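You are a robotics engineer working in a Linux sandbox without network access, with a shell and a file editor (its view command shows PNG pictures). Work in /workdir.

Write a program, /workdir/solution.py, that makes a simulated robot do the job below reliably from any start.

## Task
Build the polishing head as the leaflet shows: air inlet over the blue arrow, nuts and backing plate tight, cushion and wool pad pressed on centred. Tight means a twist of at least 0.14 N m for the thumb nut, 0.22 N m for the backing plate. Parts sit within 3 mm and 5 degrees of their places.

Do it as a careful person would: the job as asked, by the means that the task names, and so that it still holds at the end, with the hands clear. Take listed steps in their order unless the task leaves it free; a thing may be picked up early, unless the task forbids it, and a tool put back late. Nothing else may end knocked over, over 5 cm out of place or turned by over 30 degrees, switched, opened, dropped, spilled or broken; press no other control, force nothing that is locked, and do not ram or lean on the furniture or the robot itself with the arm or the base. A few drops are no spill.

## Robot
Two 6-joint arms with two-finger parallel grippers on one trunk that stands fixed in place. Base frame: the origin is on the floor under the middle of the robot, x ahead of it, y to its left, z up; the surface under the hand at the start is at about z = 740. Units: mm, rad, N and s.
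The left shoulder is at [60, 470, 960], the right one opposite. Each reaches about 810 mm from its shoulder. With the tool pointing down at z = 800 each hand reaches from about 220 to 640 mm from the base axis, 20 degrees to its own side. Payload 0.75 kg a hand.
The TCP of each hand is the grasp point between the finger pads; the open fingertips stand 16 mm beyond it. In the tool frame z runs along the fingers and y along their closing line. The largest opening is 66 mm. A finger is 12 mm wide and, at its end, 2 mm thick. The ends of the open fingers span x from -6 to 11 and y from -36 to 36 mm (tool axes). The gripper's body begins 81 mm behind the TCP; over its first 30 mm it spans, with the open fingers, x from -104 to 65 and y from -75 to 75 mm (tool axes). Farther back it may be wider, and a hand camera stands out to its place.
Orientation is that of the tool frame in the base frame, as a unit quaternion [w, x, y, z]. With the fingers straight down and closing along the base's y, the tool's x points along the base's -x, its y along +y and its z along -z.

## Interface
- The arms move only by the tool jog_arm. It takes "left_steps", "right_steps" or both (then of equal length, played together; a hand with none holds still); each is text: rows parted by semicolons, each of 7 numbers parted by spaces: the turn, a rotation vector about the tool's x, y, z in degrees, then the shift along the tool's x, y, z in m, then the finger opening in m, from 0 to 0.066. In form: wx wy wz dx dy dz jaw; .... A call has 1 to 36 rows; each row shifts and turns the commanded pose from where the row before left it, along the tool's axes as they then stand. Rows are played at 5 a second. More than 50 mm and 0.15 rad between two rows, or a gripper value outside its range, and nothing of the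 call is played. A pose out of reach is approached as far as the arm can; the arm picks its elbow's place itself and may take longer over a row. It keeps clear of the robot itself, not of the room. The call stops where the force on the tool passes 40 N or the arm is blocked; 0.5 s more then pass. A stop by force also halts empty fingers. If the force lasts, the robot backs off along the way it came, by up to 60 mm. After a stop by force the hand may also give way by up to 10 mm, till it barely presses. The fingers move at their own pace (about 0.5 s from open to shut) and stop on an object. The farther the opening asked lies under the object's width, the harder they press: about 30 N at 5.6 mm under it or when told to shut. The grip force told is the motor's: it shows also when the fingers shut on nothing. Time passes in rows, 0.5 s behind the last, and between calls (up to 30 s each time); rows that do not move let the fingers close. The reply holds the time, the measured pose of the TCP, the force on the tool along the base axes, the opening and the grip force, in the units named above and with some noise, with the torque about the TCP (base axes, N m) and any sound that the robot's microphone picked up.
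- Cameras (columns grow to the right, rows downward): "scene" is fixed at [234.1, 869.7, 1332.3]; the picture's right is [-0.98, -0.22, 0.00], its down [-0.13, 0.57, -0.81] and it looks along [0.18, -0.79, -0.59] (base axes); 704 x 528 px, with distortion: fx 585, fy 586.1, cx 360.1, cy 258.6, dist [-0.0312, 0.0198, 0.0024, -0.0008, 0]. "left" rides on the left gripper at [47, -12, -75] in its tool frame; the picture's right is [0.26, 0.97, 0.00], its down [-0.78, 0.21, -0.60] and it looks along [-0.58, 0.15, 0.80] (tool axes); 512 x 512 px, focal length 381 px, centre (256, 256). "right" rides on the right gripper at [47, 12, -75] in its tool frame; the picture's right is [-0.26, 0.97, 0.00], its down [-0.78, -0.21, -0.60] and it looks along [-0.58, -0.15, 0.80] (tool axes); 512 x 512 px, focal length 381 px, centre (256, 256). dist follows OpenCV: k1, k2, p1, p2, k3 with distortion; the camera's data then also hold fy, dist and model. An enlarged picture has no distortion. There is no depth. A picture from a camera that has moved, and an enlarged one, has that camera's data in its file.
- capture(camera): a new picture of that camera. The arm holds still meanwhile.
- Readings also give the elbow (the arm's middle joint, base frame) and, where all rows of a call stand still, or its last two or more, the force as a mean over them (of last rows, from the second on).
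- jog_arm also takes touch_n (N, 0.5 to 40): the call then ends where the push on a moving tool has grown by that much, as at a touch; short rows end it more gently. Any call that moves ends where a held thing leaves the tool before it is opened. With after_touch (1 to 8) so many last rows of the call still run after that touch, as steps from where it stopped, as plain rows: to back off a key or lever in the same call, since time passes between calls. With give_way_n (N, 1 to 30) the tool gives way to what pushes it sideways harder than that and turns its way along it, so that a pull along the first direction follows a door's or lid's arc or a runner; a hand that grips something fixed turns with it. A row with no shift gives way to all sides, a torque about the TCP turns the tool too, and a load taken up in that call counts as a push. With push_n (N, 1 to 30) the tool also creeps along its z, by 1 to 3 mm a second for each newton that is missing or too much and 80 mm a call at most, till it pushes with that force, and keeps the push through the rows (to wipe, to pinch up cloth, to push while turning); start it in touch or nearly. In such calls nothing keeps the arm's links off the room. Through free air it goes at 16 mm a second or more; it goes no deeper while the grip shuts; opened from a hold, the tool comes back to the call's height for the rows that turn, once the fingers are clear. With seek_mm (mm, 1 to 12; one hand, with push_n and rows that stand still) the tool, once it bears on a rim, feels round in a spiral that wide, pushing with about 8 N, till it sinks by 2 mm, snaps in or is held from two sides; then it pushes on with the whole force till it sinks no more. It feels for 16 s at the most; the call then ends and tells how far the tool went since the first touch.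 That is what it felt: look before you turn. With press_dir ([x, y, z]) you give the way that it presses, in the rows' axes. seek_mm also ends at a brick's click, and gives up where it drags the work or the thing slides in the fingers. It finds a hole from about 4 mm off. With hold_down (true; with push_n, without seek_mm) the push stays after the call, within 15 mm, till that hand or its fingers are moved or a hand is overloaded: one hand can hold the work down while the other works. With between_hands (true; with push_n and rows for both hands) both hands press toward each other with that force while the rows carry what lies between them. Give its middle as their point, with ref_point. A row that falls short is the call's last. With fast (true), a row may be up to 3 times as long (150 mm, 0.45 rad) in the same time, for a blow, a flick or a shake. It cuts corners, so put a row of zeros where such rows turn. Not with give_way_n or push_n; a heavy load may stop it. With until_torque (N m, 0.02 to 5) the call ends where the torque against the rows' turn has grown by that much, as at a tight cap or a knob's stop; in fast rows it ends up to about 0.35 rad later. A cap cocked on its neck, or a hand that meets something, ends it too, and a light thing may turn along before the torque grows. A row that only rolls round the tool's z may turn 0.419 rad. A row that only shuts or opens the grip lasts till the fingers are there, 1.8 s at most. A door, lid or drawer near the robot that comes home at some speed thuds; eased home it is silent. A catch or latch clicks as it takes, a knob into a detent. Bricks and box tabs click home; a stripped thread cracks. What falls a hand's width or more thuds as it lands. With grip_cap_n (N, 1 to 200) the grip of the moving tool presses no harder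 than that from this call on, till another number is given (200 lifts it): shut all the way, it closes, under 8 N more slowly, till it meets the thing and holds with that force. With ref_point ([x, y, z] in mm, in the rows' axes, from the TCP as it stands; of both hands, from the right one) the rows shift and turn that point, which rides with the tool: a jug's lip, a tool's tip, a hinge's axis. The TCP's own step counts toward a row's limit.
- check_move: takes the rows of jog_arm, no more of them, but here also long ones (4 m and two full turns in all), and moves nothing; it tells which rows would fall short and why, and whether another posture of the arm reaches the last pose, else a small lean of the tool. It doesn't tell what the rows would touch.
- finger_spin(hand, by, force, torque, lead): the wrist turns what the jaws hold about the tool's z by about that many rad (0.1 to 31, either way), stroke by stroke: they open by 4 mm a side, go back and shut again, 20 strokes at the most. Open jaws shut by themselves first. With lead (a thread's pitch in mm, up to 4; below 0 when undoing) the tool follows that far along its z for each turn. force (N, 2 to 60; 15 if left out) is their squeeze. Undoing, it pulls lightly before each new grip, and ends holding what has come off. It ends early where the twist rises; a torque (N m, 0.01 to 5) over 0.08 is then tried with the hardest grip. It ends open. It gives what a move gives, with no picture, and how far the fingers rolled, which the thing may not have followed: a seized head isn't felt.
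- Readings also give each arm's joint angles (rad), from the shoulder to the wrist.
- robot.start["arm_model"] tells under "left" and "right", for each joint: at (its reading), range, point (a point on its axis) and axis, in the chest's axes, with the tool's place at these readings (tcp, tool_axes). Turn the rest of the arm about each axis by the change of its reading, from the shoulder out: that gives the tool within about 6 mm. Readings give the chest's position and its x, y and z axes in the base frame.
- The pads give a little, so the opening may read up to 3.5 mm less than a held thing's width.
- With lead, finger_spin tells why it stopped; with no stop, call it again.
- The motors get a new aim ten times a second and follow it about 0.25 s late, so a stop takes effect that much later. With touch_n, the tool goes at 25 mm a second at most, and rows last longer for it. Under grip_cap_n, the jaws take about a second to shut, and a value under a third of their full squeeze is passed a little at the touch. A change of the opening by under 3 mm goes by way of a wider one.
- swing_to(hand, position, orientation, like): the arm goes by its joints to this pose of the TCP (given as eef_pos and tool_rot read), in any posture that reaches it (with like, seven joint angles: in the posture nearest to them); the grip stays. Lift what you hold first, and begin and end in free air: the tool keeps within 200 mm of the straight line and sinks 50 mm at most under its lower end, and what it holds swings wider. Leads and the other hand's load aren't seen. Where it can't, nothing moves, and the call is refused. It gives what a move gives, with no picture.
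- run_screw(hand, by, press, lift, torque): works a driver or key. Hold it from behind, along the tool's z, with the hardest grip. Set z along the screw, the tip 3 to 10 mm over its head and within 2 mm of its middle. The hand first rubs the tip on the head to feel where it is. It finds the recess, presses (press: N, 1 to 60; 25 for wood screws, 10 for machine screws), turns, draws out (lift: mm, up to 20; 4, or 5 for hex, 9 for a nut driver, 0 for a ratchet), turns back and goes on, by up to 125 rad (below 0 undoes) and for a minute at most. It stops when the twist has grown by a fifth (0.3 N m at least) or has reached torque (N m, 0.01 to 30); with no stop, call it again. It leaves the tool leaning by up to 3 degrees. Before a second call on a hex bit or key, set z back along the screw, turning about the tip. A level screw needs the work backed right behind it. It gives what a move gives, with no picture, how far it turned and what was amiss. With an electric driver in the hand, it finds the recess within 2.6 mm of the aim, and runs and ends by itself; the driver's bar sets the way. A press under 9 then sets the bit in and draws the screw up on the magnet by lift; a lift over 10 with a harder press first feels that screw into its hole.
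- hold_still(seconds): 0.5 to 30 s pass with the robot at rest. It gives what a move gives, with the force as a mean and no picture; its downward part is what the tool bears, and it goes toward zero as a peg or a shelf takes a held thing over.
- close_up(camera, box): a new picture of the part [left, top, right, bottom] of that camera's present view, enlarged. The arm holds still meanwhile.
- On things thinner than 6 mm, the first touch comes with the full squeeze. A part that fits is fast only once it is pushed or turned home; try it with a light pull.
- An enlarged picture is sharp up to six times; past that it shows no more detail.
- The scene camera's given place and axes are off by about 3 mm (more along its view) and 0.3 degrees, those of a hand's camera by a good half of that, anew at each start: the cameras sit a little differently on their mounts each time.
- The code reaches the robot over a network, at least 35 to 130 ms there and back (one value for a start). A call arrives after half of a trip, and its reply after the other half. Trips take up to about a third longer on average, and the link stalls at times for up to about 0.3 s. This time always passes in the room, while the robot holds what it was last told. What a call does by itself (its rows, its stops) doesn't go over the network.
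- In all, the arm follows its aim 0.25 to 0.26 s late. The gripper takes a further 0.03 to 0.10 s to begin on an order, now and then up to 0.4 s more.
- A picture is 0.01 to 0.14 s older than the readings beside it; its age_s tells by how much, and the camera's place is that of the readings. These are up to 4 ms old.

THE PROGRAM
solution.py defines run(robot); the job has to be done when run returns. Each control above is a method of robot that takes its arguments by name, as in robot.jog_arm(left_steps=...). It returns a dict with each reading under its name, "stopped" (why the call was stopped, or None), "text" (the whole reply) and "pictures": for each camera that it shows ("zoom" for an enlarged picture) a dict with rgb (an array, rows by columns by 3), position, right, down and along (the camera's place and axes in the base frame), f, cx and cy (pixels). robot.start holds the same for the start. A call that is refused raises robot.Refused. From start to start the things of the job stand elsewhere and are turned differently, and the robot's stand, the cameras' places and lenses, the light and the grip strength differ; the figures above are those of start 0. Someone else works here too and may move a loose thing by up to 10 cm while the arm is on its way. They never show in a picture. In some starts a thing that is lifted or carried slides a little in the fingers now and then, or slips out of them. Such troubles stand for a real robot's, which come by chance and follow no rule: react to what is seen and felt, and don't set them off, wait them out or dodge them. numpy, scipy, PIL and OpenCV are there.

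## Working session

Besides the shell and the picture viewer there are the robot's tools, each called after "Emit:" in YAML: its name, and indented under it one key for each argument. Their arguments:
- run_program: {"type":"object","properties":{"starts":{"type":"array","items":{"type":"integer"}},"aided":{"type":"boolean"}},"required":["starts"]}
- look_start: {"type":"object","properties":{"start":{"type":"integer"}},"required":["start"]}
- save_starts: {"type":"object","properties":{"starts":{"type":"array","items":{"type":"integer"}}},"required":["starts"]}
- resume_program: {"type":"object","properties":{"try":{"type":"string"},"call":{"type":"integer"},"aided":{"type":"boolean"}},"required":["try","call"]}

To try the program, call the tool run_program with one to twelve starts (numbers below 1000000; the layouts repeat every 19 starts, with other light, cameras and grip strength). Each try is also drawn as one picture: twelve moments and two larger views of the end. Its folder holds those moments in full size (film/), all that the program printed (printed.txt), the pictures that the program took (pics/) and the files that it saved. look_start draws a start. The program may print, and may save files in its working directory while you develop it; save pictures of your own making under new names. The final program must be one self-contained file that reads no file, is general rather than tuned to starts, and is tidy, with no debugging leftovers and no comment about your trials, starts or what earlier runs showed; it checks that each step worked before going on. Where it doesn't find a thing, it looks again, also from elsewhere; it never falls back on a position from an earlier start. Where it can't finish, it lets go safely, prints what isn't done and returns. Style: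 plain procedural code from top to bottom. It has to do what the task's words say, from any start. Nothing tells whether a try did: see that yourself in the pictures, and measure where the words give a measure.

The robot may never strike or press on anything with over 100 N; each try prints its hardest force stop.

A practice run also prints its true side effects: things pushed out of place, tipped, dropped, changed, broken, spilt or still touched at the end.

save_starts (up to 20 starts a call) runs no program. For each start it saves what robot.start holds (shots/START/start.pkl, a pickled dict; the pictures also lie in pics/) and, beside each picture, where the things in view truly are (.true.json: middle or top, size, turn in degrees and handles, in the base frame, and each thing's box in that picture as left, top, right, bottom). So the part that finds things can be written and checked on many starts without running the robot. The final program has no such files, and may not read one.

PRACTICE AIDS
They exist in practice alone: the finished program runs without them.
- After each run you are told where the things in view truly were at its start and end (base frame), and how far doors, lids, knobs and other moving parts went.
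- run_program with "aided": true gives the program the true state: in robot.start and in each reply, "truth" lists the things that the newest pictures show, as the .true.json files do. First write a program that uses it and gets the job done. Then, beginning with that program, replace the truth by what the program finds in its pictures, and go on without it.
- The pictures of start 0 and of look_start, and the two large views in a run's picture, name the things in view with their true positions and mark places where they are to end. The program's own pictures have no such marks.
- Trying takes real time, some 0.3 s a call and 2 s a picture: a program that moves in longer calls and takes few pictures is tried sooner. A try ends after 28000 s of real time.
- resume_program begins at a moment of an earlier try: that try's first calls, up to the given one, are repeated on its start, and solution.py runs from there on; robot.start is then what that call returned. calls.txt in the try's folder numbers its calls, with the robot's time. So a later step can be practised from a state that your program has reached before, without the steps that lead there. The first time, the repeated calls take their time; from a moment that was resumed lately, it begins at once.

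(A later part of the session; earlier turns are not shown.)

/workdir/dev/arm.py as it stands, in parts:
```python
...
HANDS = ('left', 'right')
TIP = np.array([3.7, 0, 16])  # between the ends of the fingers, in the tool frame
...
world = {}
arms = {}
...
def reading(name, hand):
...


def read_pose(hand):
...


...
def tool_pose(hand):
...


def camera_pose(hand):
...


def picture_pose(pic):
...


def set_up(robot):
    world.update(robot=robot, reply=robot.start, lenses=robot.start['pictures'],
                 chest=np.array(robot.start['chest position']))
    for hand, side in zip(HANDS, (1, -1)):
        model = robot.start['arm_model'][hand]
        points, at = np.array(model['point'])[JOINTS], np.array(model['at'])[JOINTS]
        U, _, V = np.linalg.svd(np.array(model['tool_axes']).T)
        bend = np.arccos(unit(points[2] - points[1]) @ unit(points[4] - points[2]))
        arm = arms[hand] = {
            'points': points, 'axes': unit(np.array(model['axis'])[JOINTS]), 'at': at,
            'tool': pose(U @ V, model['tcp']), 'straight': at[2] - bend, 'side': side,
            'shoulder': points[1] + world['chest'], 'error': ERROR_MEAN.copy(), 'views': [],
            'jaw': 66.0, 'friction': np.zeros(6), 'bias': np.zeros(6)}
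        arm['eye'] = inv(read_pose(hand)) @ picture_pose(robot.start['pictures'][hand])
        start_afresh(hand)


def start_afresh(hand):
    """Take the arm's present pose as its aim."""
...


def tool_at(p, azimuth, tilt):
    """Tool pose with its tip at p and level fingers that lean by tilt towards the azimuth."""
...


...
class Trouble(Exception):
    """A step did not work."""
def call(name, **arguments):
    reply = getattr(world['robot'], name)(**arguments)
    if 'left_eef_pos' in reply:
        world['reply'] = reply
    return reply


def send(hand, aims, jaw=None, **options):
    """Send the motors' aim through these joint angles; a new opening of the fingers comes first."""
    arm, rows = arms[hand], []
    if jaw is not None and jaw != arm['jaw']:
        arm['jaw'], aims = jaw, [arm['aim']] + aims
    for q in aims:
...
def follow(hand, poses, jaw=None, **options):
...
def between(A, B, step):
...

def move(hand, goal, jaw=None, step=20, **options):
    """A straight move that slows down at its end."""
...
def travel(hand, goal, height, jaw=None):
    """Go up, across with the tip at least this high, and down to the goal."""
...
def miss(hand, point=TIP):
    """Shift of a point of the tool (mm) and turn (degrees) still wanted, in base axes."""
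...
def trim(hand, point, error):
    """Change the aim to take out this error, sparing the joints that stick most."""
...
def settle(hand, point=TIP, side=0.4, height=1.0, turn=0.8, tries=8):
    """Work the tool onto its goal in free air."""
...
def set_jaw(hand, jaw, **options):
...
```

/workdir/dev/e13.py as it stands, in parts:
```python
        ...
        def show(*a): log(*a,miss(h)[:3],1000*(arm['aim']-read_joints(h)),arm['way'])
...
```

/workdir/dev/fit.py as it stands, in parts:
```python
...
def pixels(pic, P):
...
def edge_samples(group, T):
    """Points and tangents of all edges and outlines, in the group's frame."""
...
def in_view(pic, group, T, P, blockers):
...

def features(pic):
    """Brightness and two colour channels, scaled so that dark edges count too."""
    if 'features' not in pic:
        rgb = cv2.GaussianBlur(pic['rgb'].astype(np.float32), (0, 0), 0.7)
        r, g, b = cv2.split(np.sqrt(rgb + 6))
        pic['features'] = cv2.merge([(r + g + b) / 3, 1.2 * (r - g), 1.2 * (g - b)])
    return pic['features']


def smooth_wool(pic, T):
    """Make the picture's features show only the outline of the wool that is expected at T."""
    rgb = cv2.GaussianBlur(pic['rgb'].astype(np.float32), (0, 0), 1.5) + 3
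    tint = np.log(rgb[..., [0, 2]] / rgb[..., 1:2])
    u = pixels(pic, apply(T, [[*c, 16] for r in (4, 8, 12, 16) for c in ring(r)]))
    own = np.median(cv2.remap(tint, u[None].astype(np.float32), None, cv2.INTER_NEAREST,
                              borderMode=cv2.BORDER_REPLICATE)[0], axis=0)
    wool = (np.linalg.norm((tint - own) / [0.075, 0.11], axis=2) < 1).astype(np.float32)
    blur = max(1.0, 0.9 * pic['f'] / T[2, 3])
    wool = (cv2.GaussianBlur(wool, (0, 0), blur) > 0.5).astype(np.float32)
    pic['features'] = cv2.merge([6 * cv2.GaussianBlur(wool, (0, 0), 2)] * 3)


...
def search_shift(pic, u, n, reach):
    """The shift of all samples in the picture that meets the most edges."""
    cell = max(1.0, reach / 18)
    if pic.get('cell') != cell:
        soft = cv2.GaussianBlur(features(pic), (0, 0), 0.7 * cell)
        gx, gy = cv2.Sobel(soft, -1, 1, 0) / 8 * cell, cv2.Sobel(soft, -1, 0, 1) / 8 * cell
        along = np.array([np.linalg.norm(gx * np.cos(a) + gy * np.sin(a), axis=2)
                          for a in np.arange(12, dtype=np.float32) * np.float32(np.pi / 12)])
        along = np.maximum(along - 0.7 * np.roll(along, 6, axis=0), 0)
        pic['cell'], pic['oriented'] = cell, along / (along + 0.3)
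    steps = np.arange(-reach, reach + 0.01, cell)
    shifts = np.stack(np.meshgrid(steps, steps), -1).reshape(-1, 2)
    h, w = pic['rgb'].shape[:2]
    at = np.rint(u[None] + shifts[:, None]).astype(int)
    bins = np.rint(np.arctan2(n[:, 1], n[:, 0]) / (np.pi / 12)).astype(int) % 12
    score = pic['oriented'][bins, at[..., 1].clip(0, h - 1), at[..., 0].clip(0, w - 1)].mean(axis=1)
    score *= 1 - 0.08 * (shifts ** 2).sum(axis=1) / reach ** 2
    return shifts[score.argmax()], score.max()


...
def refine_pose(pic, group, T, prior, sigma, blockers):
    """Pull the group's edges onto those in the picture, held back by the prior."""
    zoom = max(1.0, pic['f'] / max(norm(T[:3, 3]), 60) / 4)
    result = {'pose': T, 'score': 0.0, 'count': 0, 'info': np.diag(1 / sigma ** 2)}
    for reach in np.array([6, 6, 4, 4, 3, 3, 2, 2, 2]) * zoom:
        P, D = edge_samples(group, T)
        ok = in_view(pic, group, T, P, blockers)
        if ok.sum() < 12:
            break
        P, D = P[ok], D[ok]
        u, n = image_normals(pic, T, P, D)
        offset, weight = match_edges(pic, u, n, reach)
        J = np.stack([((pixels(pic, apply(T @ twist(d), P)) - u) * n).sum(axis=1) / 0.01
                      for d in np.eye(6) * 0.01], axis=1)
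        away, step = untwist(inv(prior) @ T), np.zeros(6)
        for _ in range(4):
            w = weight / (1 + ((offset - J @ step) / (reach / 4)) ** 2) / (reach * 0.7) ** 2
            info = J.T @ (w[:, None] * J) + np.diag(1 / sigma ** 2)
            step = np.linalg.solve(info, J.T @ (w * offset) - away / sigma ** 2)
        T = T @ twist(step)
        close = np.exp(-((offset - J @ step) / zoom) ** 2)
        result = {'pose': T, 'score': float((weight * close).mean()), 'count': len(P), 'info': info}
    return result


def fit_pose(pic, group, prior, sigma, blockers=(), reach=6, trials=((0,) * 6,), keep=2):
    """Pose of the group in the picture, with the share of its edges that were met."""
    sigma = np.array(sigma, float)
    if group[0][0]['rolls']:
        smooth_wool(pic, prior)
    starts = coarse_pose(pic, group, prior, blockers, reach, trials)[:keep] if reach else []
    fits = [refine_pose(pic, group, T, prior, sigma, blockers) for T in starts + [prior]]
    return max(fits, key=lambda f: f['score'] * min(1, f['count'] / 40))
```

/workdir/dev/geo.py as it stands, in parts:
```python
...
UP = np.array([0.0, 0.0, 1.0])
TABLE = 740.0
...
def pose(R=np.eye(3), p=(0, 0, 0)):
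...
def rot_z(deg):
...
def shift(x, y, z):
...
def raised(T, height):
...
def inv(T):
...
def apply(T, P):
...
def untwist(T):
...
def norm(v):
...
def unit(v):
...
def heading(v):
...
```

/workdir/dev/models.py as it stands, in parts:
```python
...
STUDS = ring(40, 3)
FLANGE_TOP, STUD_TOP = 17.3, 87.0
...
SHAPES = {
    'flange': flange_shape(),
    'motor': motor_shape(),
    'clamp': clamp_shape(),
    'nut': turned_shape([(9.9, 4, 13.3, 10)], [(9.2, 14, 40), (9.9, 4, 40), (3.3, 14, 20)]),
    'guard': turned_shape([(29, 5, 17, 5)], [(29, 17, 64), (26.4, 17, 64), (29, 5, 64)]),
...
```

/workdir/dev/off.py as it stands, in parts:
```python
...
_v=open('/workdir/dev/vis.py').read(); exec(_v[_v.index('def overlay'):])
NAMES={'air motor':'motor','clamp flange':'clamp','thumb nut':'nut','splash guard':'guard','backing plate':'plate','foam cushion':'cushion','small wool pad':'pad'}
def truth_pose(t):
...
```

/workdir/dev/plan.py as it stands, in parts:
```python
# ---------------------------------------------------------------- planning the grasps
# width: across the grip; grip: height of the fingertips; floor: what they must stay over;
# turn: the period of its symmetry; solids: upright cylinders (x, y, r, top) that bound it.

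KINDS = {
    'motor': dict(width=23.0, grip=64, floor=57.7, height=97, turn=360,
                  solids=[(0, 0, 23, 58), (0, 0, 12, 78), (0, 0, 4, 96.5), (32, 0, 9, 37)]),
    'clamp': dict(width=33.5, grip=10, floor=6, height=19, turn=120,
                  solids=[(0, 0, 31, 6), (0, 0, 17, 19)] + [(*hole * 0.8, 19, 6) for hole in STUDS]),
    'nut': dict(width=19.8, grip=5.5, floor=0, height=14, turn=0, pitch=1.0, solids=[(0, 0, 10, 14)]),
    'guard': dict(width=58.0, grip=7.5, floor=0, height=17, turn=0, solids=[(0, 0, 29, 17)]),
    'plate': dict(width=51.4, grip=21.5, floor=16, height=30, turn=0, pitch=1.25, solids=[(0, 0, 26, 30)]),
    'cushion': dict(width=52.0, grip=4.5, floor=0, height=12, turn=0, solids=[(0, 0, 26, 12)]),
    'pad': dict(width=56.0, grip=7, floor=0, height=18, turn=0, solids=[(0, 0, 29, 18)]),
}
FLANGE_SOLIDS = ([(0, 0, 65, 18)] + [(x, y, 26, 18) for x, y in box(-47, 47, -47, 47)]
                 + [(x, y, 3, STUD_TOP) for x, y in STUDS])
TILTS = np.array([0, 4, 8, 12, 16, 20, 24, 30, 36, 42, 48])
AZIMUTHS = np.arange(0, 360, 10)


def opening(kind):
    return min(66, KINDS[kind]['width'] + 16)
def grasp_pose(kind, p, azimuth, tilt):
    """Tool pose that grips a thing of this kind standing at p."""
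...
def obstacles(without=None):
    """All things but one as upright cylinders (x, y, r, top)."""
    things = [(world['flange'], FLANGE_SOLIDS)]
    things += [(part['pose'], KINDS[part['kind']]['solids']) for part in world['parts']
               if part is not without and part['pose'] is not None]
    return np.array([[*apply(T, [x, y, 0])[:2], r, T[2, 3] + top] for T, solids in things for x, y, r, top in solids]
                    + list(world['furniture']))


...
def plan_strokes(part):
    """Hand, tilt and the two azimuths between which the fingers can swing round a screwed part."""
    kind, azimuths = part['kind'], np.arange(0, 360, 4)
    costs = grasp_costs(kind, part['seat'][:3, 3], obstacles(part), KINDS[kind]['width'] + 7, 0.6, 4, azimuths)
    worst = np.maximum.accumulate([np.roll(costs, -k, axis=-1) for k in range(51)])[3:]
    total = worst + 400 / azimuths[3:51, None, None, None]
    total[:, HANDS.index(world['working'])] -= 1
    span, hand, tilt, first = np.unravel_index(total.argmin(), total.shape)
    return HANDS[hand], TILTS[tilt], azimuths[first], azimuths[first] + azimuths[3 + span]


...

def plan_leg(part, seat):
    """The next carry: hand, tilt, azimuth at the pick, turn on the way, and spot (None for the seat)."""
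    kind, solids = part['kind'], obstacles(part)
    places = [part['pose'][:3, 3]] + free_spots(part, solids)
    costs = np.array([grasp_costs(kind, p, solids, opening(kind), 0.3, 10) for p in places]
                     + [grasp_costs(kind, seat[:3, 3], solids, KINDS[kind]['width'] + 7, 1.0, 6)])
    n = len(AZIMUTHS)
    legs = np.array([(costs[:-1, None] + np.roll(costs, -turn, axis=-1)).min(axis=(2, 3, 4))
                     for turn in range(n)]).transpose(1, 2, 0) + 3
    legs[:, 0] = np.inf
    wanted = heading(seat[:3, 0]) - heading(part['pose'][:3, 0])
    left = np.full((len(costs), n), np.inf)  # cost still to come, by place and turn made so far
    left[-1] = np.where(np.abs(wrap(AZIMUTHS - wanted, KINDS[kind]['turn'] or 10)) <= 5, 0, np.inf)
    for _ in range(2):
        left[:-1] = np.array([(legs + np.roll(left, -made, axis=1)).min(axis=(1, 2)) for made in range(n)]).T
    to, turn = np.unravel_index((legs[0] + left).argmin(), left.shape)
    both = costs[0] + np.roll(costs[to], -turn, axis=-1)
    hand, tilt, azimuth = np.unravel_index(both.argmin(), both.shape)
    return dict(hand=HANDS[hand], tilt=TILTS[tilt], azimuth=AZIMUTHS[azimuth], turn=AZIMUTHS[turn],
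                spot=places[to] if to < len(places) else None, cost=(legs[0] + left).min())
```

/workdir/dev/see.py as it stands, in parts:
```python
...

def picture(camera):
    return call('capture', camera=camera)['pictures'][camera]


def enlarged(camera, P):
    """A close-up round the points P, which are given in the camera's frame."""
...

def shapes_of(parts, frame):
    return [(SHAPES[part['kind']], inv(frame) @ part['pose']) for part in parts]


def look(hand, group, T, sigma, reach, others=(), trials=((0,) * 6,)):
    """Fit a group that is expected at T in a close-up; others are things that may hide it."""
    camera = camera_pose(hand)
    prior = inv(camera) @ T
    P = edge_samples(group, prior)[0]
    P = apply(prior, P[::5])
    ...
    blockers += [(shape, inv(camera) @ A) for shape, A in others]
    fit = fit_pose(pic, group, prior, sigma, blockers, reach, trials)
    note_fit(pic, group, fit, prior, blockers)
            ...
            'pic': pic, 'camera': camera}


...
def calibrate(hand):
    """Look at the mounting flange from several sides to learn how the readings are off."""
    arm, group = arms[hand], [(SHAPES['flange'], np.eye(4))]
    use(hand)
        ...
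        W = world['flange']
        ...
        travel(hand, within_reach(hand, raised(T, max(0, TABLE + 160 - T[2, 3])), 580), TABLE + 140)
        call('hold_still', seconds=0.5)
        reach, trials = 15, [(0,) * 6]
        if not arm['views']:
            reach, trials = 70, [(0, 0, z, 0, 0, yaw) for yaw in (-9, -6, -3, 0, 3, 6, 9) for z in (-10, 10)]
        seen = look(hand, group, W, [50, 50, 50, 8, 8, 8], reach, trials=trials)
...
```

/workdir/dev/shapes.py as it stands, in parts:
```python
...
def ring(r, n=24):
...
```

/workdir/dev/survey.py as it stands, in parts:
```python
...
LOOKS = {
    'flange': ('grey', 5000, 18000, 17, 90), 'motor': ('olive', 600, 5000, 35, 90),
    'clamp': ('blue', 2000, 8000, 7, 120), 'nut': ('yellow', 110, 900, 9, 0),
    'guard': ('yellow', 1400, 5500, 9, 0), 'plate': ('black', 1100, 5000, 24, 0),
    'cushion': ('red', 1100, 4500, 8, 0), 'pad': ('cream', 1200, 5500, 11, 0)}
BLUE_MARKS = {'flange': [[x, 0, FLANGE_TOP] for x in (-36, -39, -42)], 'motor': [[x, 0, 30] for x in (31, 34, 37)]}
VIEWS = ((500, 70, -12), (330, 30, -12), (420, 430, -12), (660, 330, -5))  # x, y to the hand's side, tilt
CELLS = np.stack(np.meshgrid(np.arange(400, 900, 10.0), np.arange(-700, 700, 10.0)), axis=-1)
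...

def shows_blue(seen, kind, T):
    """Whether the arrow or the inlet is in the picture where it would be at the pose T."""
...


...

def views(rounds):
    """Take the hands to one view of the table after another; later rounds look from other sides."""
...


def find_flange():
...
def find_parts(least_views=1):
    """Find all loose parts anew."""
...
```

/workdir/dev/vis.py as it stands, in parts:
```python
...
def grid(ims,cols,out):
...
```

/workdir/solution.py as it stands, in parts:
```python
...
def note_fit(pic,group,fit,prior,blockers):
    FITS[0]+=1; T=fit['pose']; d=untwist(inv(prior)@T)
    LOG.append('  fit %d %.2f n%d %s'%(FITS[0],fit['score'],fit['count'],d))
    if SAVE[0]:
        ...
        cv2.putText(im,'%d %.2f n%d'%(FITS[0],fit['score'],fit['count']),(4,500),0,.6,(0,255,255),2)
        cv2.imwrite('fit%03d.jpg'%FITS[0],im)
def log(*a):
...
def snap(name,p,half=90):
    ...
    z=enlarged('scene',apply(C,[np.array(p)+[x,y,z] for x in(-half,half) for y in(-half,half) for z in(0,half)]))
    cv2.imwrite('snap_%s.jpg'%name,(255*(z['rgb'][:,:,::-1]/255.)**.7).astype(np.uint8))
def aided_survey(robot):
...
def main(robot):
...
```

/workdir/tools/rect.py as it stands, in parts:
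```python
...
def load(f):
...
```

View /tmp/m1.png

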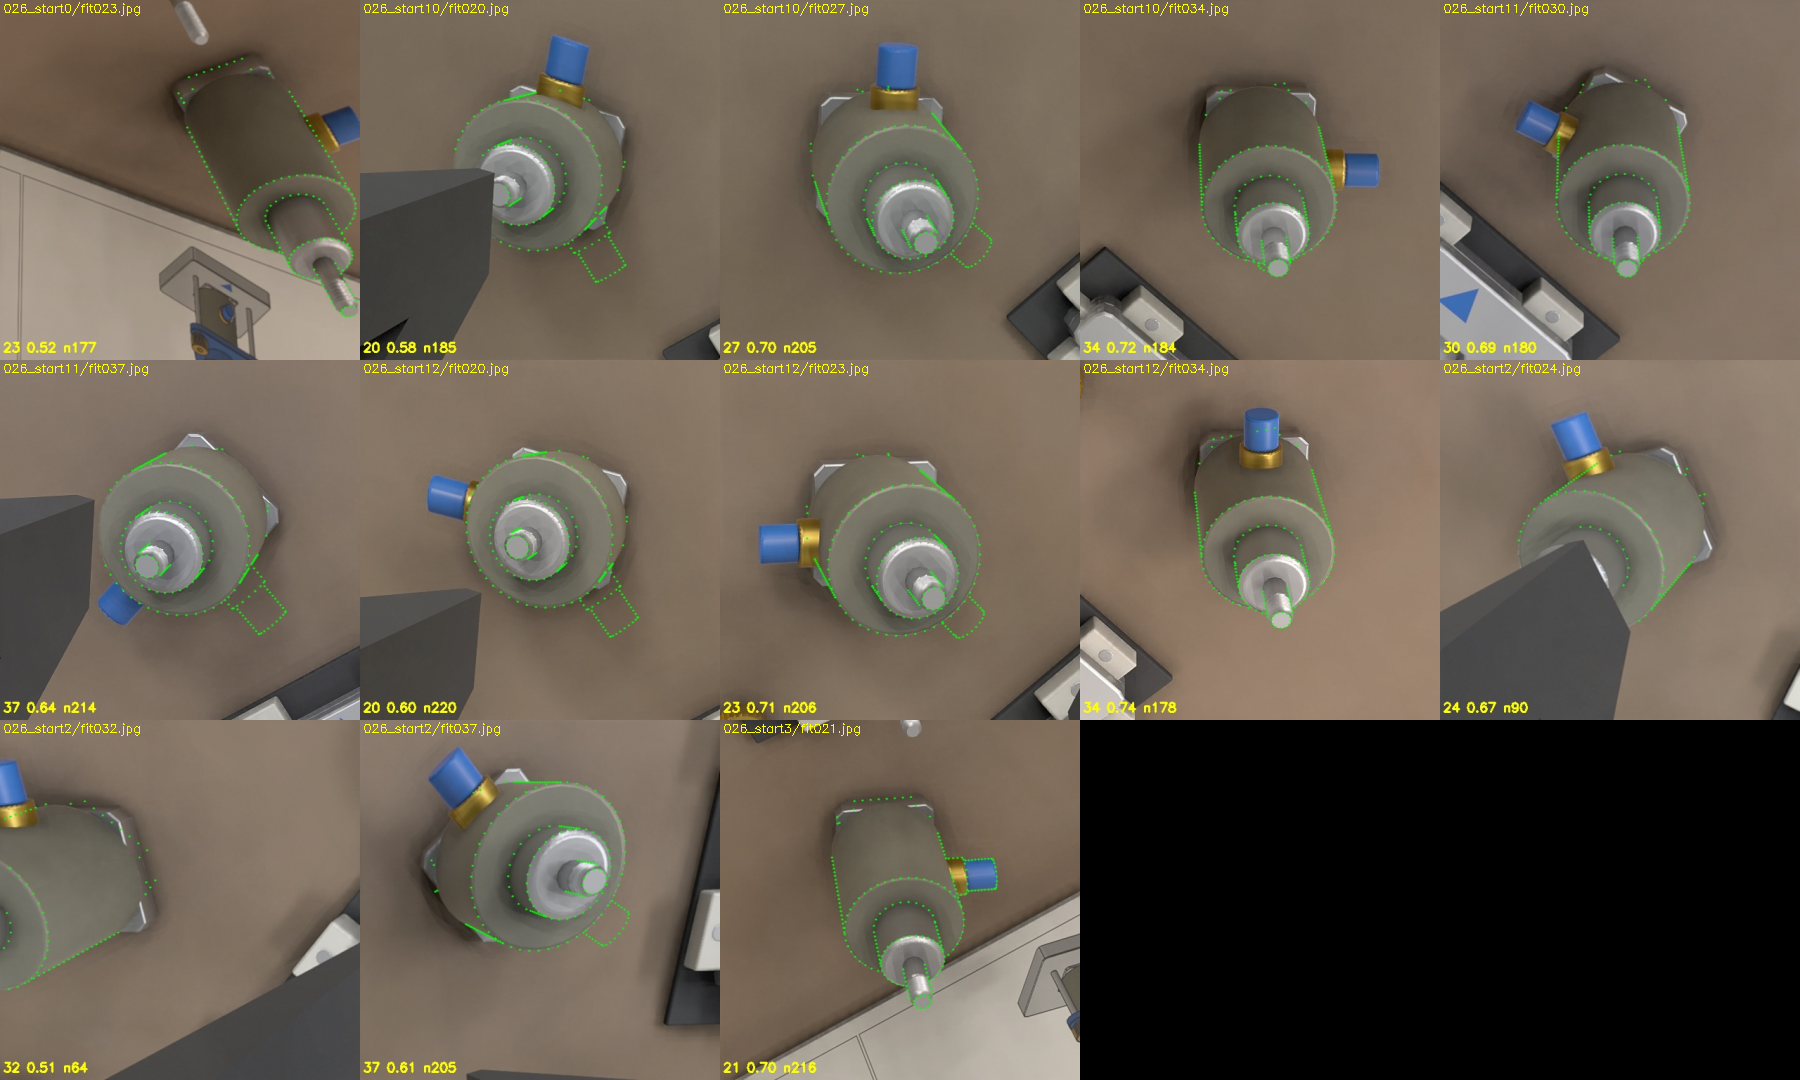

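View /tmp/m2.png

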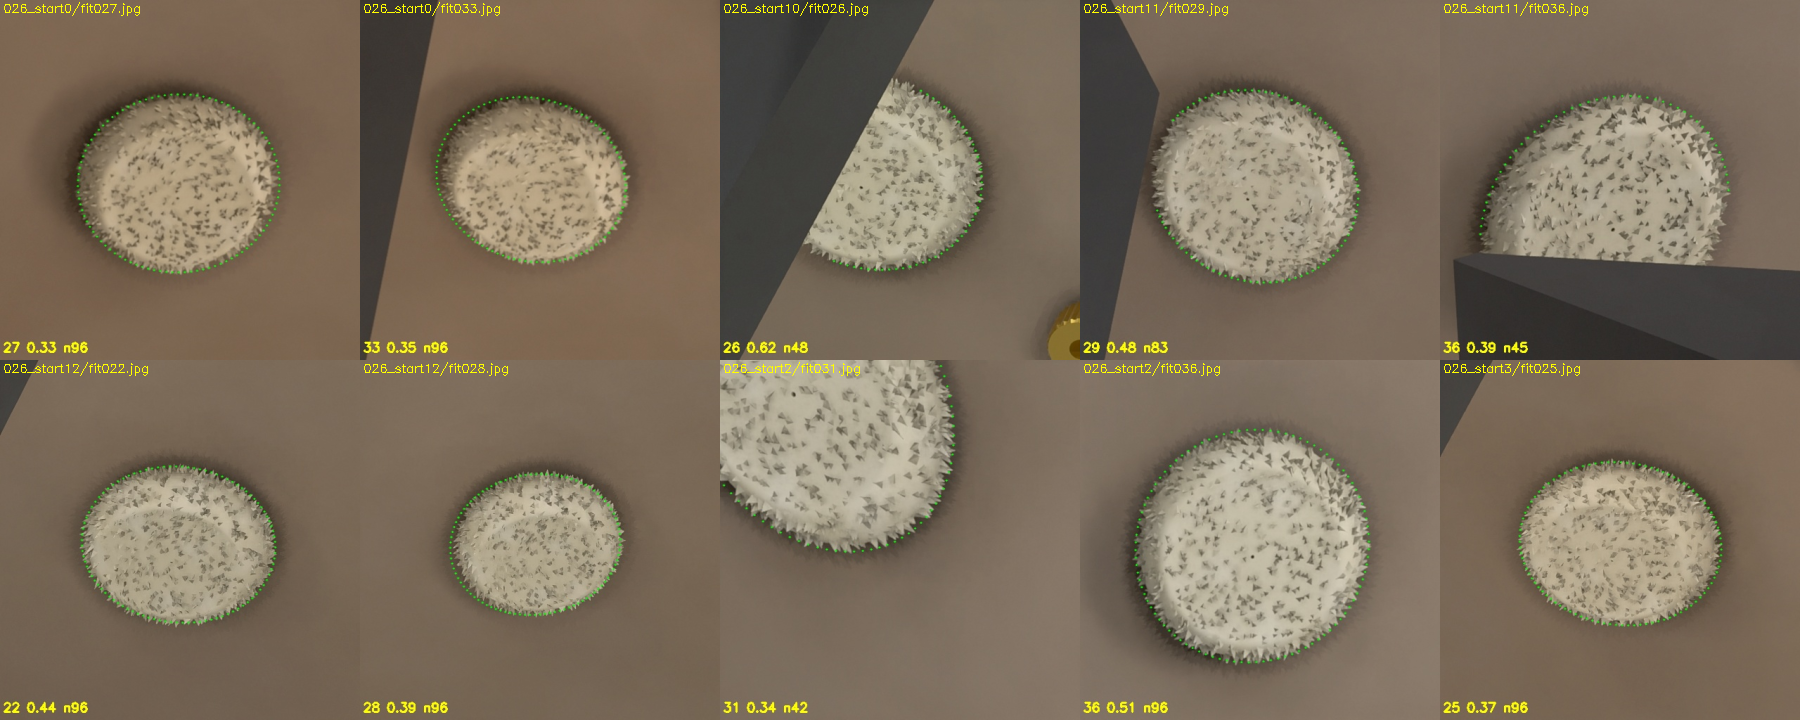

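```bash
cd /workdir/dev; cp -r /workdir/dev /workdir/dev_bak_0045; python3 - <<'E'
import re
def sub(f,a,b,n=1):
    s=open(f).read(); assert s.count(a)>=1,(f,a); open(f,'w').write(s.replace(a,b) if n==0 else s.replace(a,b,n))
# fit: wool tolerance
sub('fit.py',"""    zoom = max(1.0, pic['f'] / max(norm(T[:3, 3]), 60) / 4)
""","""    zoom = max(1.0, pic['f'] / max(norm(T[:3, 3]), 60) / (1.5 if is_wool(group) else 4))
""")
sub('fit.py',"""    if group[0][0]['rolls']:
        smooth_wool(pic, prior)
""","""    if is_wool(group):
        smooth_wool(pic, prior @ group[0][1])
""")
sub('fit.py',"""def smooth_wool(pic, T):""","""def is_wool(group):
    return bool(group[0][0]['rolls'])


def smooth_wool(pic, T):""")
# arm: refused calls
sub('arm.py',"""    reply = getattr(world['robot'], name)(**arguments)
    if 'left_eef_pos' in reply:
        world['reply'] = reply
""","""    try:
        reply = getattr(world['robot'], name)(**arguments)
    except world['robot'].Refused as refusal:
        for hand in HANDS:
            start_afresh(hand)
        raise Trouble('%s was refused: %s' % (name, refusal))
    if 'left_eef_pos' in reply:
        world['reply'] = reply
    world['heard'] += ''.join(line for line in reply['text'].split('\\n') if 'heard' in line)
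""")
sub('arm.py',"""lenses=robot.start['pictures'],
""","""lenses=robot.start['pictures'], heard='',
""")
# see
sub('see.py',"""def picture(camera):
    return""","""def picture(camera):
    call('hold_still', seconds=0.5)
    return""")
sub('see.py',"""    camera = camera_pose(hand)
    prior = inv(camera) @ T
""","""    call('hold_still', seconds=0.5)
    camera = camera_pose(hand)
    prior = inv(camera) @ T
""")
sub('see.py',"""        call('hold_still', seconds=0.5)
        reach, trials""","""        reach, trials""")
sub('survey.py',"""                call('hold_still', seconds=0.5)
""","")
s=open('survey.py').read()
a=s.index('def shows_blue'); b=s.index('def views')
s=s[:a]+'''def blue_heading(seen, kind):
    """The heading, from the thing's axis, of the blue arrow or inlet in the picture; None if it doesn't show."""
    pic, camera, (height, near, far) = seen['pic'], seen['camera'], BLUE_MARKS[kind]
    rgb = pic['rgb'].astype(float)
    rows, columns = np.nonzero(rgb[..., 2] > 1.6 * rgb[..., 0] + 10)
    rays = np.c_[columns + 0.5 - pic['cx'], rows + 0.5 - pic['cy'], np.full(len(rows), pic['f'])] @ camera[:3, :3].T
    scale = (seen['pose'][2, 3] + height - camera[2, 3]) / np.minimum(rays[:, 2], -1)
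    out = (camera[:3, 3] + scale[:, None] * rays - seen['pose'][:3, 3])[:, :2]
    on = np.abs(np.linalg.norm(out, axis=1) - (near + far) / 2) < (far - near) / 2
    if (scale[on] ** 2).sum() < 45 or norm(unit(out[on]).mean(axis=0)) < 0.95:
        return None
    return heading(out[on].mean(axis=0))


def identify(hand, kind, place):
    """The pose of a thing of this kind near the place, or None if a close-up doesn't show one."""
    period = LOOKS[kind][4]
    sigma = [50, 50, 50, 8, 8, 360] if kind == 'flange' else [15, 15, 2, 0.5, 0.5, 360]
    seen = look(hand, alone(kind), shift(*place), sigma, 25 if kind in BLUE_MARKS else 10,
                trials=[(0, 0, 0, 0, 0, yaw) for yaw in range(0, max(period, 1), 5)])
    if kind in BLUE_MARKS and seen['score'] > 0.3:
        mark = blue_heading(seen, kind)
        log('mark', mark)
        if mark is None:
            return None
        T = seen['pose'] @ pose(rot_z(mark + 180 * (kind == 'flange') - heading(seen['pose'][:3, 0])))
        seen = look(hand, alone(kind), T, sigma, 5, trials=[(0, 0, 0, 0, 0, yaw) for yaw in range(-9, 10, 3)])
    log('identify', kind, place, seen['score'], heading(seen['pose'][:3, 0]))
    return upright(seen['pose'], place[2]) if seen['score'] > 0.5 else None


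'''+s[b:]
s=s.replace("BLUE_MARKS = {'flange': [[x, 0, FLANGE_TOP] for x in (-36, -39, -42)], 'motor': [[x, 0, 30] for x in (31, 34, 37)]}","BLUE_MARKS = {'flange': (FLANGE_TOP, 28, 52), 'motor': (31, 22, 48)}  # height, least and most radius")
s=s.replace("""'motor': ('olive', 600, 5000, 35, 90)""","""'motor': ('olive', 600, 5000, 35, 0)""")
open('survey.py','w').write(s)
sub('see.py',"""def shapes_of(parts, frame):""","""def alone(kind):
    return [(SHAPES[kind], np.eye(4))]


def shapes_of(parts, frame):""")
sub('see.py',"""    arm, group = arms[hand], [(SHAPES['flange'], np.eye(4))]""","""    arm, group = arms[hand], alone('flange')""")
open('geo.py','a').write('''

def upright(T, height):
    """The pose T set level, at this height."""
    return pose(rot_z(heading(T[:3, 0])), [*T[:2, 3], height])


def tilt_of(T):
    return float(np.degrees(np.arccos(min(T[2, 2], 1))))
''')
# plan
s=open('plan.py').read()
a=s.index('# width: across'); b=s.index('FLANGE_SOLIDS')
s=s[:a]+'''# width: across the grip; grip: height of the fingertips; floor: what they must stay over;
# turn: the period of its symmetry; entry: how far over its seat it meets the work;
# push: the force it is set down with; solids: upright cylinders (x, y, r, top) that bound it.

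KINDS = {
    'motor': dict(width=23.0, grip=64, floor=57.7, height=97, turn=360, entry=8, push=6,
                  solids=[(0, 0, 23, 58), (0, 0, 12, 78), (0, 0, 4, 96.5), (32, 0, 9, 37)]),
    'clamp': dict(width=33.5, grip=10, floor=6, height=19, turn=120, entry=20, push=6,
                  solids=[(0, 0, 31, 6), (0, 0, 17, 19)] + [(*hole * 0.8, 19, 6) for hole in STUDS]),
    'nut': dict(width=19.8, grip=5.5, floor=0, height=14, turn=0, entry=6.3, push=6, solids=[(0, 0, 10, 14)]),
    'guard': dict(width=58.0, grip=7.5, floor=0, height=17, turn=0, entry=19.5, push=6, solids=[(0, 0, 29, 17)]),
    'plate': dict(width=51.4, grip=21.5, floor=16, height=30, turn=0, entry=11, push=6, solids=[(0, 0, 26, 30)]),
    'cushion': dict(width=52.0, grip=4.5, floor=0, height=12, turn=0, entry=2, push=14, solids=[(0, 0, 26, 12)]),
    'pad': dict(width=56.0, grip=7, floor=0, height=18, turn=0, entry=2, push=14, solids=[(0, 0, 29, 18)]),
}
# The parts in the leaflet's order, with where each is set down in the mounting flange's frame.
SEATS = ([('motor', pose(rot_z(180), [0, 0, 11])), ('clamp', shift(0, 0, 68.7))]
         + [('nut', shift(*stud, 80.7)) for stud in STUDS]
         + [('guard', shift(0, 0, 88.7)), ('plate', shift(0, 0, 96.6)),
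            ('cushion', shift(0, 0, 121.7)), ('pad', shift(0, 0, 133.7))])
'''+s[b:]
s=s.replace('''    return np.array([[*apply(T, [x, y, 0])[:2], r, T[2, 3] + top] for T, solids in things for x, y, r, top in solids]
                    + list(world['furniture']))
''','''    return np.array([[*apply(T, [x, y, 0])[:2], r, T[2, 3] + top] for T, solids in things for x, y, r, top in solids])


def in_the_way(part):
    return np.r_[obstacles(part), world['furniture']]
''')
s=s.replace("part['seat'][:3, 3], obstacles(part),","part['pose'][:3, 3], in_the_way(part),")
s=s.replace("def plan_leg(part, seat):","def plan_leg(part):").replace("    kind, solids = part['kind'], obstacles(part)\n","    kind, solids, seat = part['kind'], in_the_way(part), world['flange'] @ part['seat']\n")
open('plan.py','w').write(s)
E
cat > job.py <<'E'

# ---------------------------------------------------------------- picking and placing

GRIP = shift(*TIP) @ shift(0, 0, -4)  # where the fingers hold a part, in the tool frame


def safe_height(kind=None):
    """Height of the fingertips at which they, and what they hold, pass over all parts."""
    return obstacles()[:, 3].max() + 25 + (KINDS[kind]['grip'] + 5 if kind else 0)


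def park(hand):
    side = arms[hand]['side']
    travel(hand, tool_at([270, side * 620, world['chest'][2] + 40], side * 35, 0), world['chest'][2], 66)


def use(hand):
    """Make this hand the working one, with the other out of its way."""
    if world['working'] != hand:
        park(world['working'])
    world['working'] = hand


def scenery(without):
    parts = [part for part in world['parts'] if part is not without and part['pose'] is not None]
    return [(SHAPES['flange'], world['flange'])] + shapes_of(parts, np.eye(4))


def built(without):
    """The mounting flange and the parts on it, as a group."""
    return alone('flange') + [(SHAPES[part['kind']], part['seat']) for part in world['parts']
                              if part['seated'] and part is not without]


def grips(hand, kind):
    return arms[hand]['jaw'] == 0 and abs(reading('grip_width', hand) + 1.3 - KINDS[kind]['width']) < 3


def step_to(hand, T, point):
    trim(hand, point, miss(hand, point) * [1, 1, 0.5, 1, 1, 1])
    follow(hand, [T])


def rise(hand, height, jaw=None):
    move(hand, raised(arms[hand]['goal'], height), jaw, step=9)


def reach_down(hand, goal):
    """Take the open fingers down round a part; they must not land on anything."""
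    for T in between(arms[hand]['goal'], goal, 5):
        step_to(hand, T, TIP)
        log('   reach', miss(hand), reading('force', hand))
        if miss(hand)[2] < -5:
            raise Trouble('the fingers landed on something')


def see_work(hand, part, T):
    """Where the mounting flange is, seen past the part at T."""
    for reach in (4, 15):
        seen = look(hand, built(part), world['flange'], [reach, reach, 3, 0.4, 0.4, reach / 6], reach,
                    [(SHAPES[part['kind']], T)])
        if seen['score'] > 0.4:
            return seen['pose']
    raise Trouble('the work is not where it was')


def see_held(hand, part):
    """Find how the part lies in the fingers; it may have slid or turned between them."""
    kind = part['kind']
    group = [(SHAPES[kind], inv(GRIP) @ part['held'])]
    slides = [(0, 0, z, 0, pitch, 0) for z in (0, 4, 8) for pitch in range(-20, 21, 5)]
    for sigma, reach, trials, least in (([2, 2, 2, 3, 3, 3], 3, [(0,) * 6], 0.55), ([8, 2, 8, 3, 15, 4], 8, slides, 0.4)):
        if not grips(hand, kind):
            raise Trouble('the %s is not in the fingers' % kind)
        seen = look(hand, group, tool_pose(hand) @ GRIP, sigma, reach, trials=trials)
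        if seen['score'] > least:
            part['held'] = inv(tool_pose(hand)) @ seen['pose'] @ group[0][1]
            log('held', kind, seen['score'], reading('grip_width', hand), untwist(inv(tool_pose(hand) @ GRIP) @ seen['pose']))
            return
    raise Trouble('the %s lies badly in the fingers' % kind)


def see_seated(hand, part):
    """The pose of a part on the work, and how far that is from its seat (mm and degrees)."""
    W = see_work(hand, part, world['flange'] @ part['seat'])
    seen = look(hand, alone(part['kind']), W @ part['seat'], [3, 3, 5, 3, 3, 3], 5, [(s, W @ A) for s, A in built(part)])
    error = untwist(inv(W @ part['seat']) @ seen['pose'])
    log('seated', part['kind'], seen['score'], error, near_truth(part))
    if seen['score'] < 0.4:
        raise Trouble('the %s is not on its seat' % part['kind'])
    return seen['pose'], error


def pick(hand, part, azimuth, tilt):
    kind = part['kind']
    above = KINDS[kind]['height'] - KINDS[kind]['grip']
    travel(hand, raised(grasp_pose(kind, part['pose'][:3, 3], azimuth, tilt), above + 25), safe_height(), opening(kind))
    seen = look(hand, alone(kind), part['pose'], [10, 10, 1, 0.3, 0.3, 3], 10, scenery(part))
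    log('pick', kind, seen['score'], untwist(inv(part['pose']) @ seen['pose']))
    if seen['score'] < 0.45 or norm(seen['pose'][:2, 3] - part['pose'][:2, 3]) > 9:
        raise Trouble('the %s is not where it was' % kind)
    part['pose'] = seen['pose']
    grasp = grasp_pose(kind, part['pose'][:3, 3], azimuth, tilt)
    move(hand, raised(grasp, above + 6), step=10)
    settle(hand, side=1.5, height=3, turn=1.5, tries=4)
    reach_down(hand, grasp)
    settle(hand, side=1.2, height=1.2, turn=1.2, tries=4)
    log('grasp', miss(hand))
    set_jaw(hand, 0)
    log('width', reading('grip_width', hand), reading('gripper_force', hand), miss(hand))
    if not grips(hand, kind):
        raise Trouble('the fingers missed the ' + kind)
    part['held'] = inv(tool_pose(hand)) @ part['pose']
    rise(hand, 25)
    see_held(hand, part)


def set_down(hand, part, T, entry, push):
    """Lower the held part towards the pose T until it bears; tells how far over T it came to rest."""
    point, goal, forces = part['held'][:3, 3], T @ inv(part['held']), []
    height = entry + 12
    move(hand, raised(goal, height), step=10)
    while height > -6 - push:
        error = miss(hand, point)
        gap = height - error[2] - entry
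        height -= 0.5 if 0 < gap < 3.5 and norm(error[:2]) > 0.6 else 1.5 if gap < 8 else 3
        step_to(hand, raised(goal, height), point)
        forces.append(reading('force', hand)[2])
        log('   low', height, miss(hand, point), reading('force', hand))
        if len(forces) > 3 and forces[-1] > np.median(forces[1:8]) + push:
            break
    rest = height - miss(hand, point)[2]
    arms[hand]['trim'] *= 0.5
    move(hand, raised(goal, rest), step=10)
    log('rest', part['kind'], rest)
    return rest


def let_go(hand, part):
    """Open the fingers a little and lift them clear of the part."""
    data = KINDS[part['kind']]
    part['held'] = None
    set_jaw(hand, data['width'] + 8)
    rise(hand, data['height'] - data['grip'] + 14)


def put_on_table(hand, part, T):
    travel(hand, raised(T @ inv(part['held']), 25), safe_height(part['kind']))
    see_held(hand, part)
    set_down(hand, part, T, 0, 4)
    part['pose'] = T
    let_go(hand, part)


def put_on_work(hand, part):
    """Line the held part up with its seat by eye, and lower it; where it catches, try a little aside."""
    kind, entry = part['kind'], KINDS[part['kind']]['entry']
    travel(hand, raised(world['flange'] @ part['seat'] @ inv(part['held']), entry + 20), safe_height(kind))
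    for aside in [(0, 0), (0, 0), *ring(0.9, 4)]:
        see_held(hand, part)
        W = see_work(hand, part, tool_pose(hand) @ part['held'])
        world['heard'] = ''
        rest = set_down(hand, part, shift(*aside, 0) @ W @ part['seat'], entry, KINDS[kind]['push'])
        if kind in ('cushion', 'pad') and 'snap' in world['heard']:
            break
        if kind not in ('cushion', 'pad') and rest < entry - 3.5:
            break
        rise(hand, entry + 20 - rest)
    else:
        raise Trouble('the %s does not go on' % kind)
    let_go(hand, part)
    T, error = see_seated(hand, part)
    if norm(error[:3]) > 2.8 or norm(error[3:]) > 4.5:
        raise Trouble('the %s sits badly' % kind)
    part.update(pose=world['flange'] @ part['seat'], seated=True)


def carry(part):
    """Bring a part to its seat; it is set down on the way where it needs another grip or the other hand."""
    period = KINDS[part['kind']]['turn']
    for _ in range(4):
        leg = plan_leg(part)
        log('LEG', part['kind'], leg)
        use(leg['hand'])
        pick(leg['hand'], part, leg['azimuth'], leg['tilt'])
        yaw = heading(part['pose'][:3, 0]) + leg['turn']
        if leg['spot'] is None:
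            turn = yaw - heading((world['flange'] @ part['seat'])[:3, 0])
            part['seat'] = part['seat'] @ pose(rot_z(period * round(turn / period) if period else turn))
            return put_on_work(leg['hand'], part)
        put_on_table(leg['hand'], part, pose(rot_z(yaw), leg['spot']))
    raise Trouble('no way was found to carry the ' + part['kind'])


def back_off():
    """After a failed step: put back what the hand still holds, and take the hand up."""
    hand = world['working']
    for part in world['parts']:
        if part['held'] is not None and grips(hand, part['kind']):
            T = upright(part['pose'], part['pose'][2, 3])
            travel(hand, raised(T @ inv(part['held']), 25), safe_height(part['kind']))
            set_down(hand, part, T, 0, 4)
        part['held'] = None
    if arms[hand]['jaw'] == 0:
        set_jaw(hand, min(66, reading('grip_width', hand) + 9))
    rise(hand, max(0, safe_height() - apply(tool_pose(hand), TIP)[2]))


def mount(part):
    if part['pose'] is None:
        find_parts()
    if part['pose'] is None:
        raise Trouble('the %s was not found' % part['kind'])
    try:
        carry(part)
    except Trouble:
        back_off()
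        part['pose'] = None
        raise
E
cat > screw.py <<'E'

# ---------------------------------------------------------------- screwing
# The fingers swing round the part's upright axis, so the tool may lean where
# the arm can't reach it from straight above. A post holds what the swings need.
# free: turns that are made in long strokes; step: degrees between readings of the twist
# after them; twist: the reading that counts as tight, with room for the wrist's friction.

THREADS = {'nut': dict(pitch=1.0, free=5.4, step=10, twist=0.23), 'plate': dict(pitch=1.25, free=3.3, step=7, twist=0.34)}


def swing(post, azimuth, jaw, drop=0.0):
    n = int(abs(azimuth - post['azimuth']) / (7 - post['tilt'] / 10)) + 1
    follow(post['hand'], [grasp_pose(post['kind'], post['place'] - k * drop * UP,
                                     post['azimuth'] + k * (azimuth - post['azimuth']), post['tilt'])
                          for k in np.linspace(0, 1, n + 1)[1:]], jaw)
    post.update(azimuth=azimuth, place=post['place'] - drop * UP)


def take_post(part):
    """Bring the open fingers round a part on its thread."""
    hand, tilt, end, start = plan_strokes(part)
    kind = part['kind']
    log('POST', kind, hand, tilt, end, start)
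    use(hand)
    travel(hand, raised(grasp_pose(kind, part['pose'][:3, 3], start, tilt), 22), safe_height(), KINDS[kind]['width'] + 6)
    T, error = see_seated(hand, part)
    reach_down(hand, grasp_pose(kind, T[:3, 3], start, tilt))
    return dict(hand=hand, kind=kind, tilt=tilt, start=start, end=end, azimuth=start, place=T[:3, 3], high=error[2])


def turn(post, part, degrees):
    """Turn the part on clockwise; tells the twist that the wrist then feels."""
    hand, kind = post['hand'], post['kind']
    drop = degrees / 360 * THREADS[kind]['pitch']
    swing(post, post['azimuth'] - degrees, 0, drop)
    if not grips(hand, kind):
        raise Trouble('the fingers slipped off the ' + kind)
    part.update(turns=part['turns'] + degrees / 360, seat=raised(part['seat'], -drop), pose=raised(part['pose'], -drop))
    twist = -np.dot(reading('torque', hand), read_pose(hand)[:3, 2]) / np.cos(np.radians(post['tilt']))
    log('  turn', part['turns'], post['azimuth'], 'w', reading('grip_width', hand), 'T', twist, miss(hand), reading('force', hand), near_truth(part))
    return twist


def swing_back(post):
    swing(post, post['start'], KINDS[post['kind']]['width'] + 6)
    settle(post['hand'], side=1.5, height=1.5, turn=2, tries=3)


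def run_down(part):
    """Turn the part on in long strokes till it is nearly home."""
    post, thread = take_post(part), THREADS[part['kind']]
    while part['turns'] < thread['free'] - 0.05:
        if post['azimuth'] != post['start']:
            swing_back(post)
        turn(post, part, min(post['start'] - post['end'], 360 * (thread['free'] - part['turns'])))
    let_go(post['hand'], part)


def tighten(part):
    """Turn the part on in short steps till the twist stays high or starts to prise the fingers apart."""
    post, thread = take_post(part), THREADS[part['kind']]
    twists, widths = [0], []
    for _ in range(800 // thread['step']):
        if post['azimuth'] - thread['step'] < post['end']:
            swing_back(post)
            twists, widths = [0], []
        twists.append(turn(post, part, thread['step']))
        widths.append(reading('grip_width', post['hand']))
        prised = widths[-1] > min(widths) + 0.5 and max(twists) > 0.8 * thread['twist']
        if prised or min(twists[-2:]) > thread['twist'] or twists[-1] > thread['twist'] + 0.06:
            return let_go(post['hand'], part)
    raise Trouble('the %s does not get tight' % part['kind'])
E
cat > main.py <<'E'

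# ---------------------------------------------------------------- the job

def survey():
    """Find the work, learn how each arm's readings are off, and find the parts."""
    find_flange()
    for hand in sorted(HANDS, key=lambda hand: hand != world['working']):
        calibrate(hand)
    find_parts(len(HANDS) * len(VIEWS))


def persist(action, *arguments, tries=5):
    for left in reversed(range(tries)):
        try:
            return action(*arguments)
        except Trouble as trouble:
            print('Setback:', trouble)
            log('TROUBLE', trouble)
            back_off()
            if not left:
                raise


def run(robot):
    set_up(robot)
    parts = [dict(kind=kind, seat=seat, pose=None, held=None, seated=False, turns=0) for kind, seat in SEATS]
    world.update(parts=parts, working='right', flange=shift(0, 0, TABLE), furniture=np.zeros((0, 4)),
                 bare=np.zeros(CELLS.shape[:2], bool))
    motor, clamp, *nuts, guard, plate, cushion, pad = parts
    steps = [('ready the %s hand' % hand, wake, hand) for hand in HANDS] + [('find the parts', survey)]
    steps += [('put on the ' + part['kind'], mount, part) for part in (motor, clamp, *nuts)]
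    steps += [('run a nut down', run_down, nut) for nut in nuts]
    steps += [('tighten a nut', tighten, nut) for nut in 2 * nuts[::-1]]
    steps += [('put on the guard', mount, guard), ('put on the plate', mount, plate),
              ('run the plate down', run_down, plate), ('tighten the plate', tighten, plate),
              ('press on the cushion', mount, cushion), ('press on the pad', mount, pad)]
    steps = resumed(robot, steps)
    try:
        while steps:
            checkpoint(steps)
            persist(*steps[0][1:])
            steps.pop(0)
        print('The polishing head is built.')
    except Trouble as trouble:
        print('Gave up, as %s. Not done: %s.' % (trouble, ', '.join(dict.fromkeys(step[0] for step in steps))))
    final_snap()
    try:
        park(world['working'])
    except Trouble as trouble:
        print('The hand is not parked:', trouble)
E
cat > dbg.py <<'E'

# ---- dev only
import time,traceback
NAMES={'air motor':'motor','clamp flange':'clamp','thumb nut':'nut','splash guard':'guard','backing plate':'plate','foam cushion':'cushion','small wool pad':'pad'}
FITS=[0]; LOG=[]; SAVE=[True]; RESUME=None; STOP_AT=None
def truth_pose(t):
    p=np.array([*t['centre'][:2],740.]); a=0
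    if t['name']=='air motor': a=t['yaw']-90; p-=rot_z(a)@[8.5,0,0]
    if t['name']=='clamp flange': a=t['yaw']+90; p-=rot_z(a)@[10,0,0]
    return pose(rot_z(a),p)
def note_fit(pic,group,fit,prior,blockers):
    FITS[0]+=1; T=fit['pose']; d=untwist(inv(prior)@T)
    LOG.append('     fit %d call %d %.2f n%d %s'%(FITS[0],CALLS[0],fit['score'],fit['count'],d))
    if SAVE[0]:
        im=(255*(pic['rgb'][:,:,::-1]/255.)**.7).astype(np.uint8).copy()
        P,D=edge_samples(group,T); ok=in_view(pic,group,T,P,blockers)
        for p in pixels(pic,apply(T,P[ok])): cv2.circle(im,(int(p[0]*16),int(p[1]*16)),14,(0,255,0),-1,cv2.LINE_AA,4)
        cv2.putText(im,'%d %.2f n%d'%(FITS[0],fit['score'],fit['count']),(4,500),0,.6,(0,255,255),2)
        cv2.imwrite('fit%03d.jpg'%FITS[0],im,[cv2.IMWRITE_JPEG_QUALITY,80])
def log(*a):
    LOG.append('%.0f '%world['reply']['t']+' '.join(str(np.round(x,2)) if isinstance(x,(float,np.ndarray)) else str(x) for x in a))
def dump():
    open('log.txt','w').write('\n'.join(LOG)+'\n')
def checkpoint(steps):
    pickle.dump((arms,{k:v for k,v in world.items() if k not in('robot','reply','lenses')},{c:{k:(v if k!='rgb' else v.shape) for k,v in p.items() if k not in('features','oriented')} for c,p in world['lenses'].items()},len(steps),CALLS[0]),open('ck_%02d.pkl'%len(steps),'wb'))
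    log('STEP',len(steps),steps[0][0],'calls',CALLS[0],'cpu %.0f'%time.process_time())
    if STOP_AT==len(steps): raise Trouble('dev stop')
def resumed(robot,steps):
    if not RESUME: return steps
    a,w,l,n,CALLS[0]=pickle.load(open(RESUME,'rb')); arms.update(a); mine=world['parts']
    for p,q in zip(mine,w.pop('parts')): p.update(q)
    for p in l.values(): p['rgb']=np.zeros(p['rgb'],np.uint8)
    world.update(w); world.update(robot=robot,reply=robot.start,lenses=l)
    return steps[-n:]
_set_up=set_up
def set_up(robot):
    if RESUME: world.update(robot=robot,reply=robot.start)
    else: _set_up(robot)
CALLS=[0]
_call=call
def call(name,**a):
    r=_call(name,**a); CALLS[0]+=1
    if r.get('stopped'): log('STOPPED',name,r['stopped'])
    for line in r['text'].split('\n'):
        if 'sound' in line.lower() or 'heard' in line.lower(): log('SOUND',line)
    if 'truth' in r: world['truth']=r['truth']
    return r
def truth(name): return [(t['centre'],{k:t[k] for k in t if k not in('name','centre','size','box','handles')}) for t in world.get('truth',[]) if NAMES.get(t['name'])==name]
def snap(name,p,half=90):
    lens=world['lenses']['scene']; C=inv(picture_pose(lens))
    z=enlarged('scene',apply(C,[np.array(p)+[x,y,z] for x in(-half,half) for y in(-half,half) for z in(0,2*half)]))
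    cv2.imwrite('snap_%s.jpg'%name,(255*(z['rgb'][:,:,::-1]/255.)**.7).astype(np.uint8))
def final_snap():
    park(world['working']); snap('end',world['flange'][:3,3],70)
def near_truth(part):
    p=(world['flange']@part['seat'])[:2,3]
    return [(t[0],t[1].get('yaw'),t[1].get('tilt')) for t in truth(part['kind']) if norm(np.array(t[0][:2])-p)<25]
_run=run
def run(robot):
    try: _run(robot)
    except Exception: LOG.append(traceback.format_exc()); raise
    finally: dump()
E
cat > mk.sh <<'E'
#!/bin/bash
# usage: mk.sh ['python line' ...]   (extra lines are appended, e.g. RESUME='...')
cd /workdir/dev; cat geo.py head0.py shapes.py fit.py models.py arm.py plan.py see.py survey.py job.py screw.py main.py dbg.py > ../solution.py
for l in "$@"; do echo "$l" >> ../solution.py; done
python3 -m py_compile ../solution.py
E
./mk.sh; python3 - <<'E'
exec(open('/workdir/dev/off.py').read())
ims=[]
for d in sorted(glob.glob('/workdir/runs/026_*')):
    a,w,l=pickle.load(open(d+'/ck_found.pkl','rb'))
    im=np.full((500,700,3),255,np.uint8); f=lambda x,y:(int((700-y)/2),int((1000-x)/2))
    for c,b in zip(np.stack(np.meshgrid(np.arange(400,900,10.),np.arange(-700,700,10.)),-1).reshape(-1,2),w['bare'].ravel()):
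        if b: cv2.circle(im,f(*c),2,(150,200,230),-1)
    for x,y,r,t in w['furniture']: cv2.circle(im,f(x,y),int(r/2),(0,0,int(255-(t-740)*.8)),1)
    for p in w['parts']: cv2.circle(im,f(*p['pose'][:2,3]),int(KINDS[p['kind']]['width']/4),(255,0,0),2)
    cv2.circle(im,f(*w['flange'][:2,3]),32,(0,0,0),2); cv2.putText(im,d[-12:],(5,490),0,.7,(0,0,0),2)
    ims.append(im)
grid(ims,3,'/tmp/m1.png')
E
```

```text
(no output)
```

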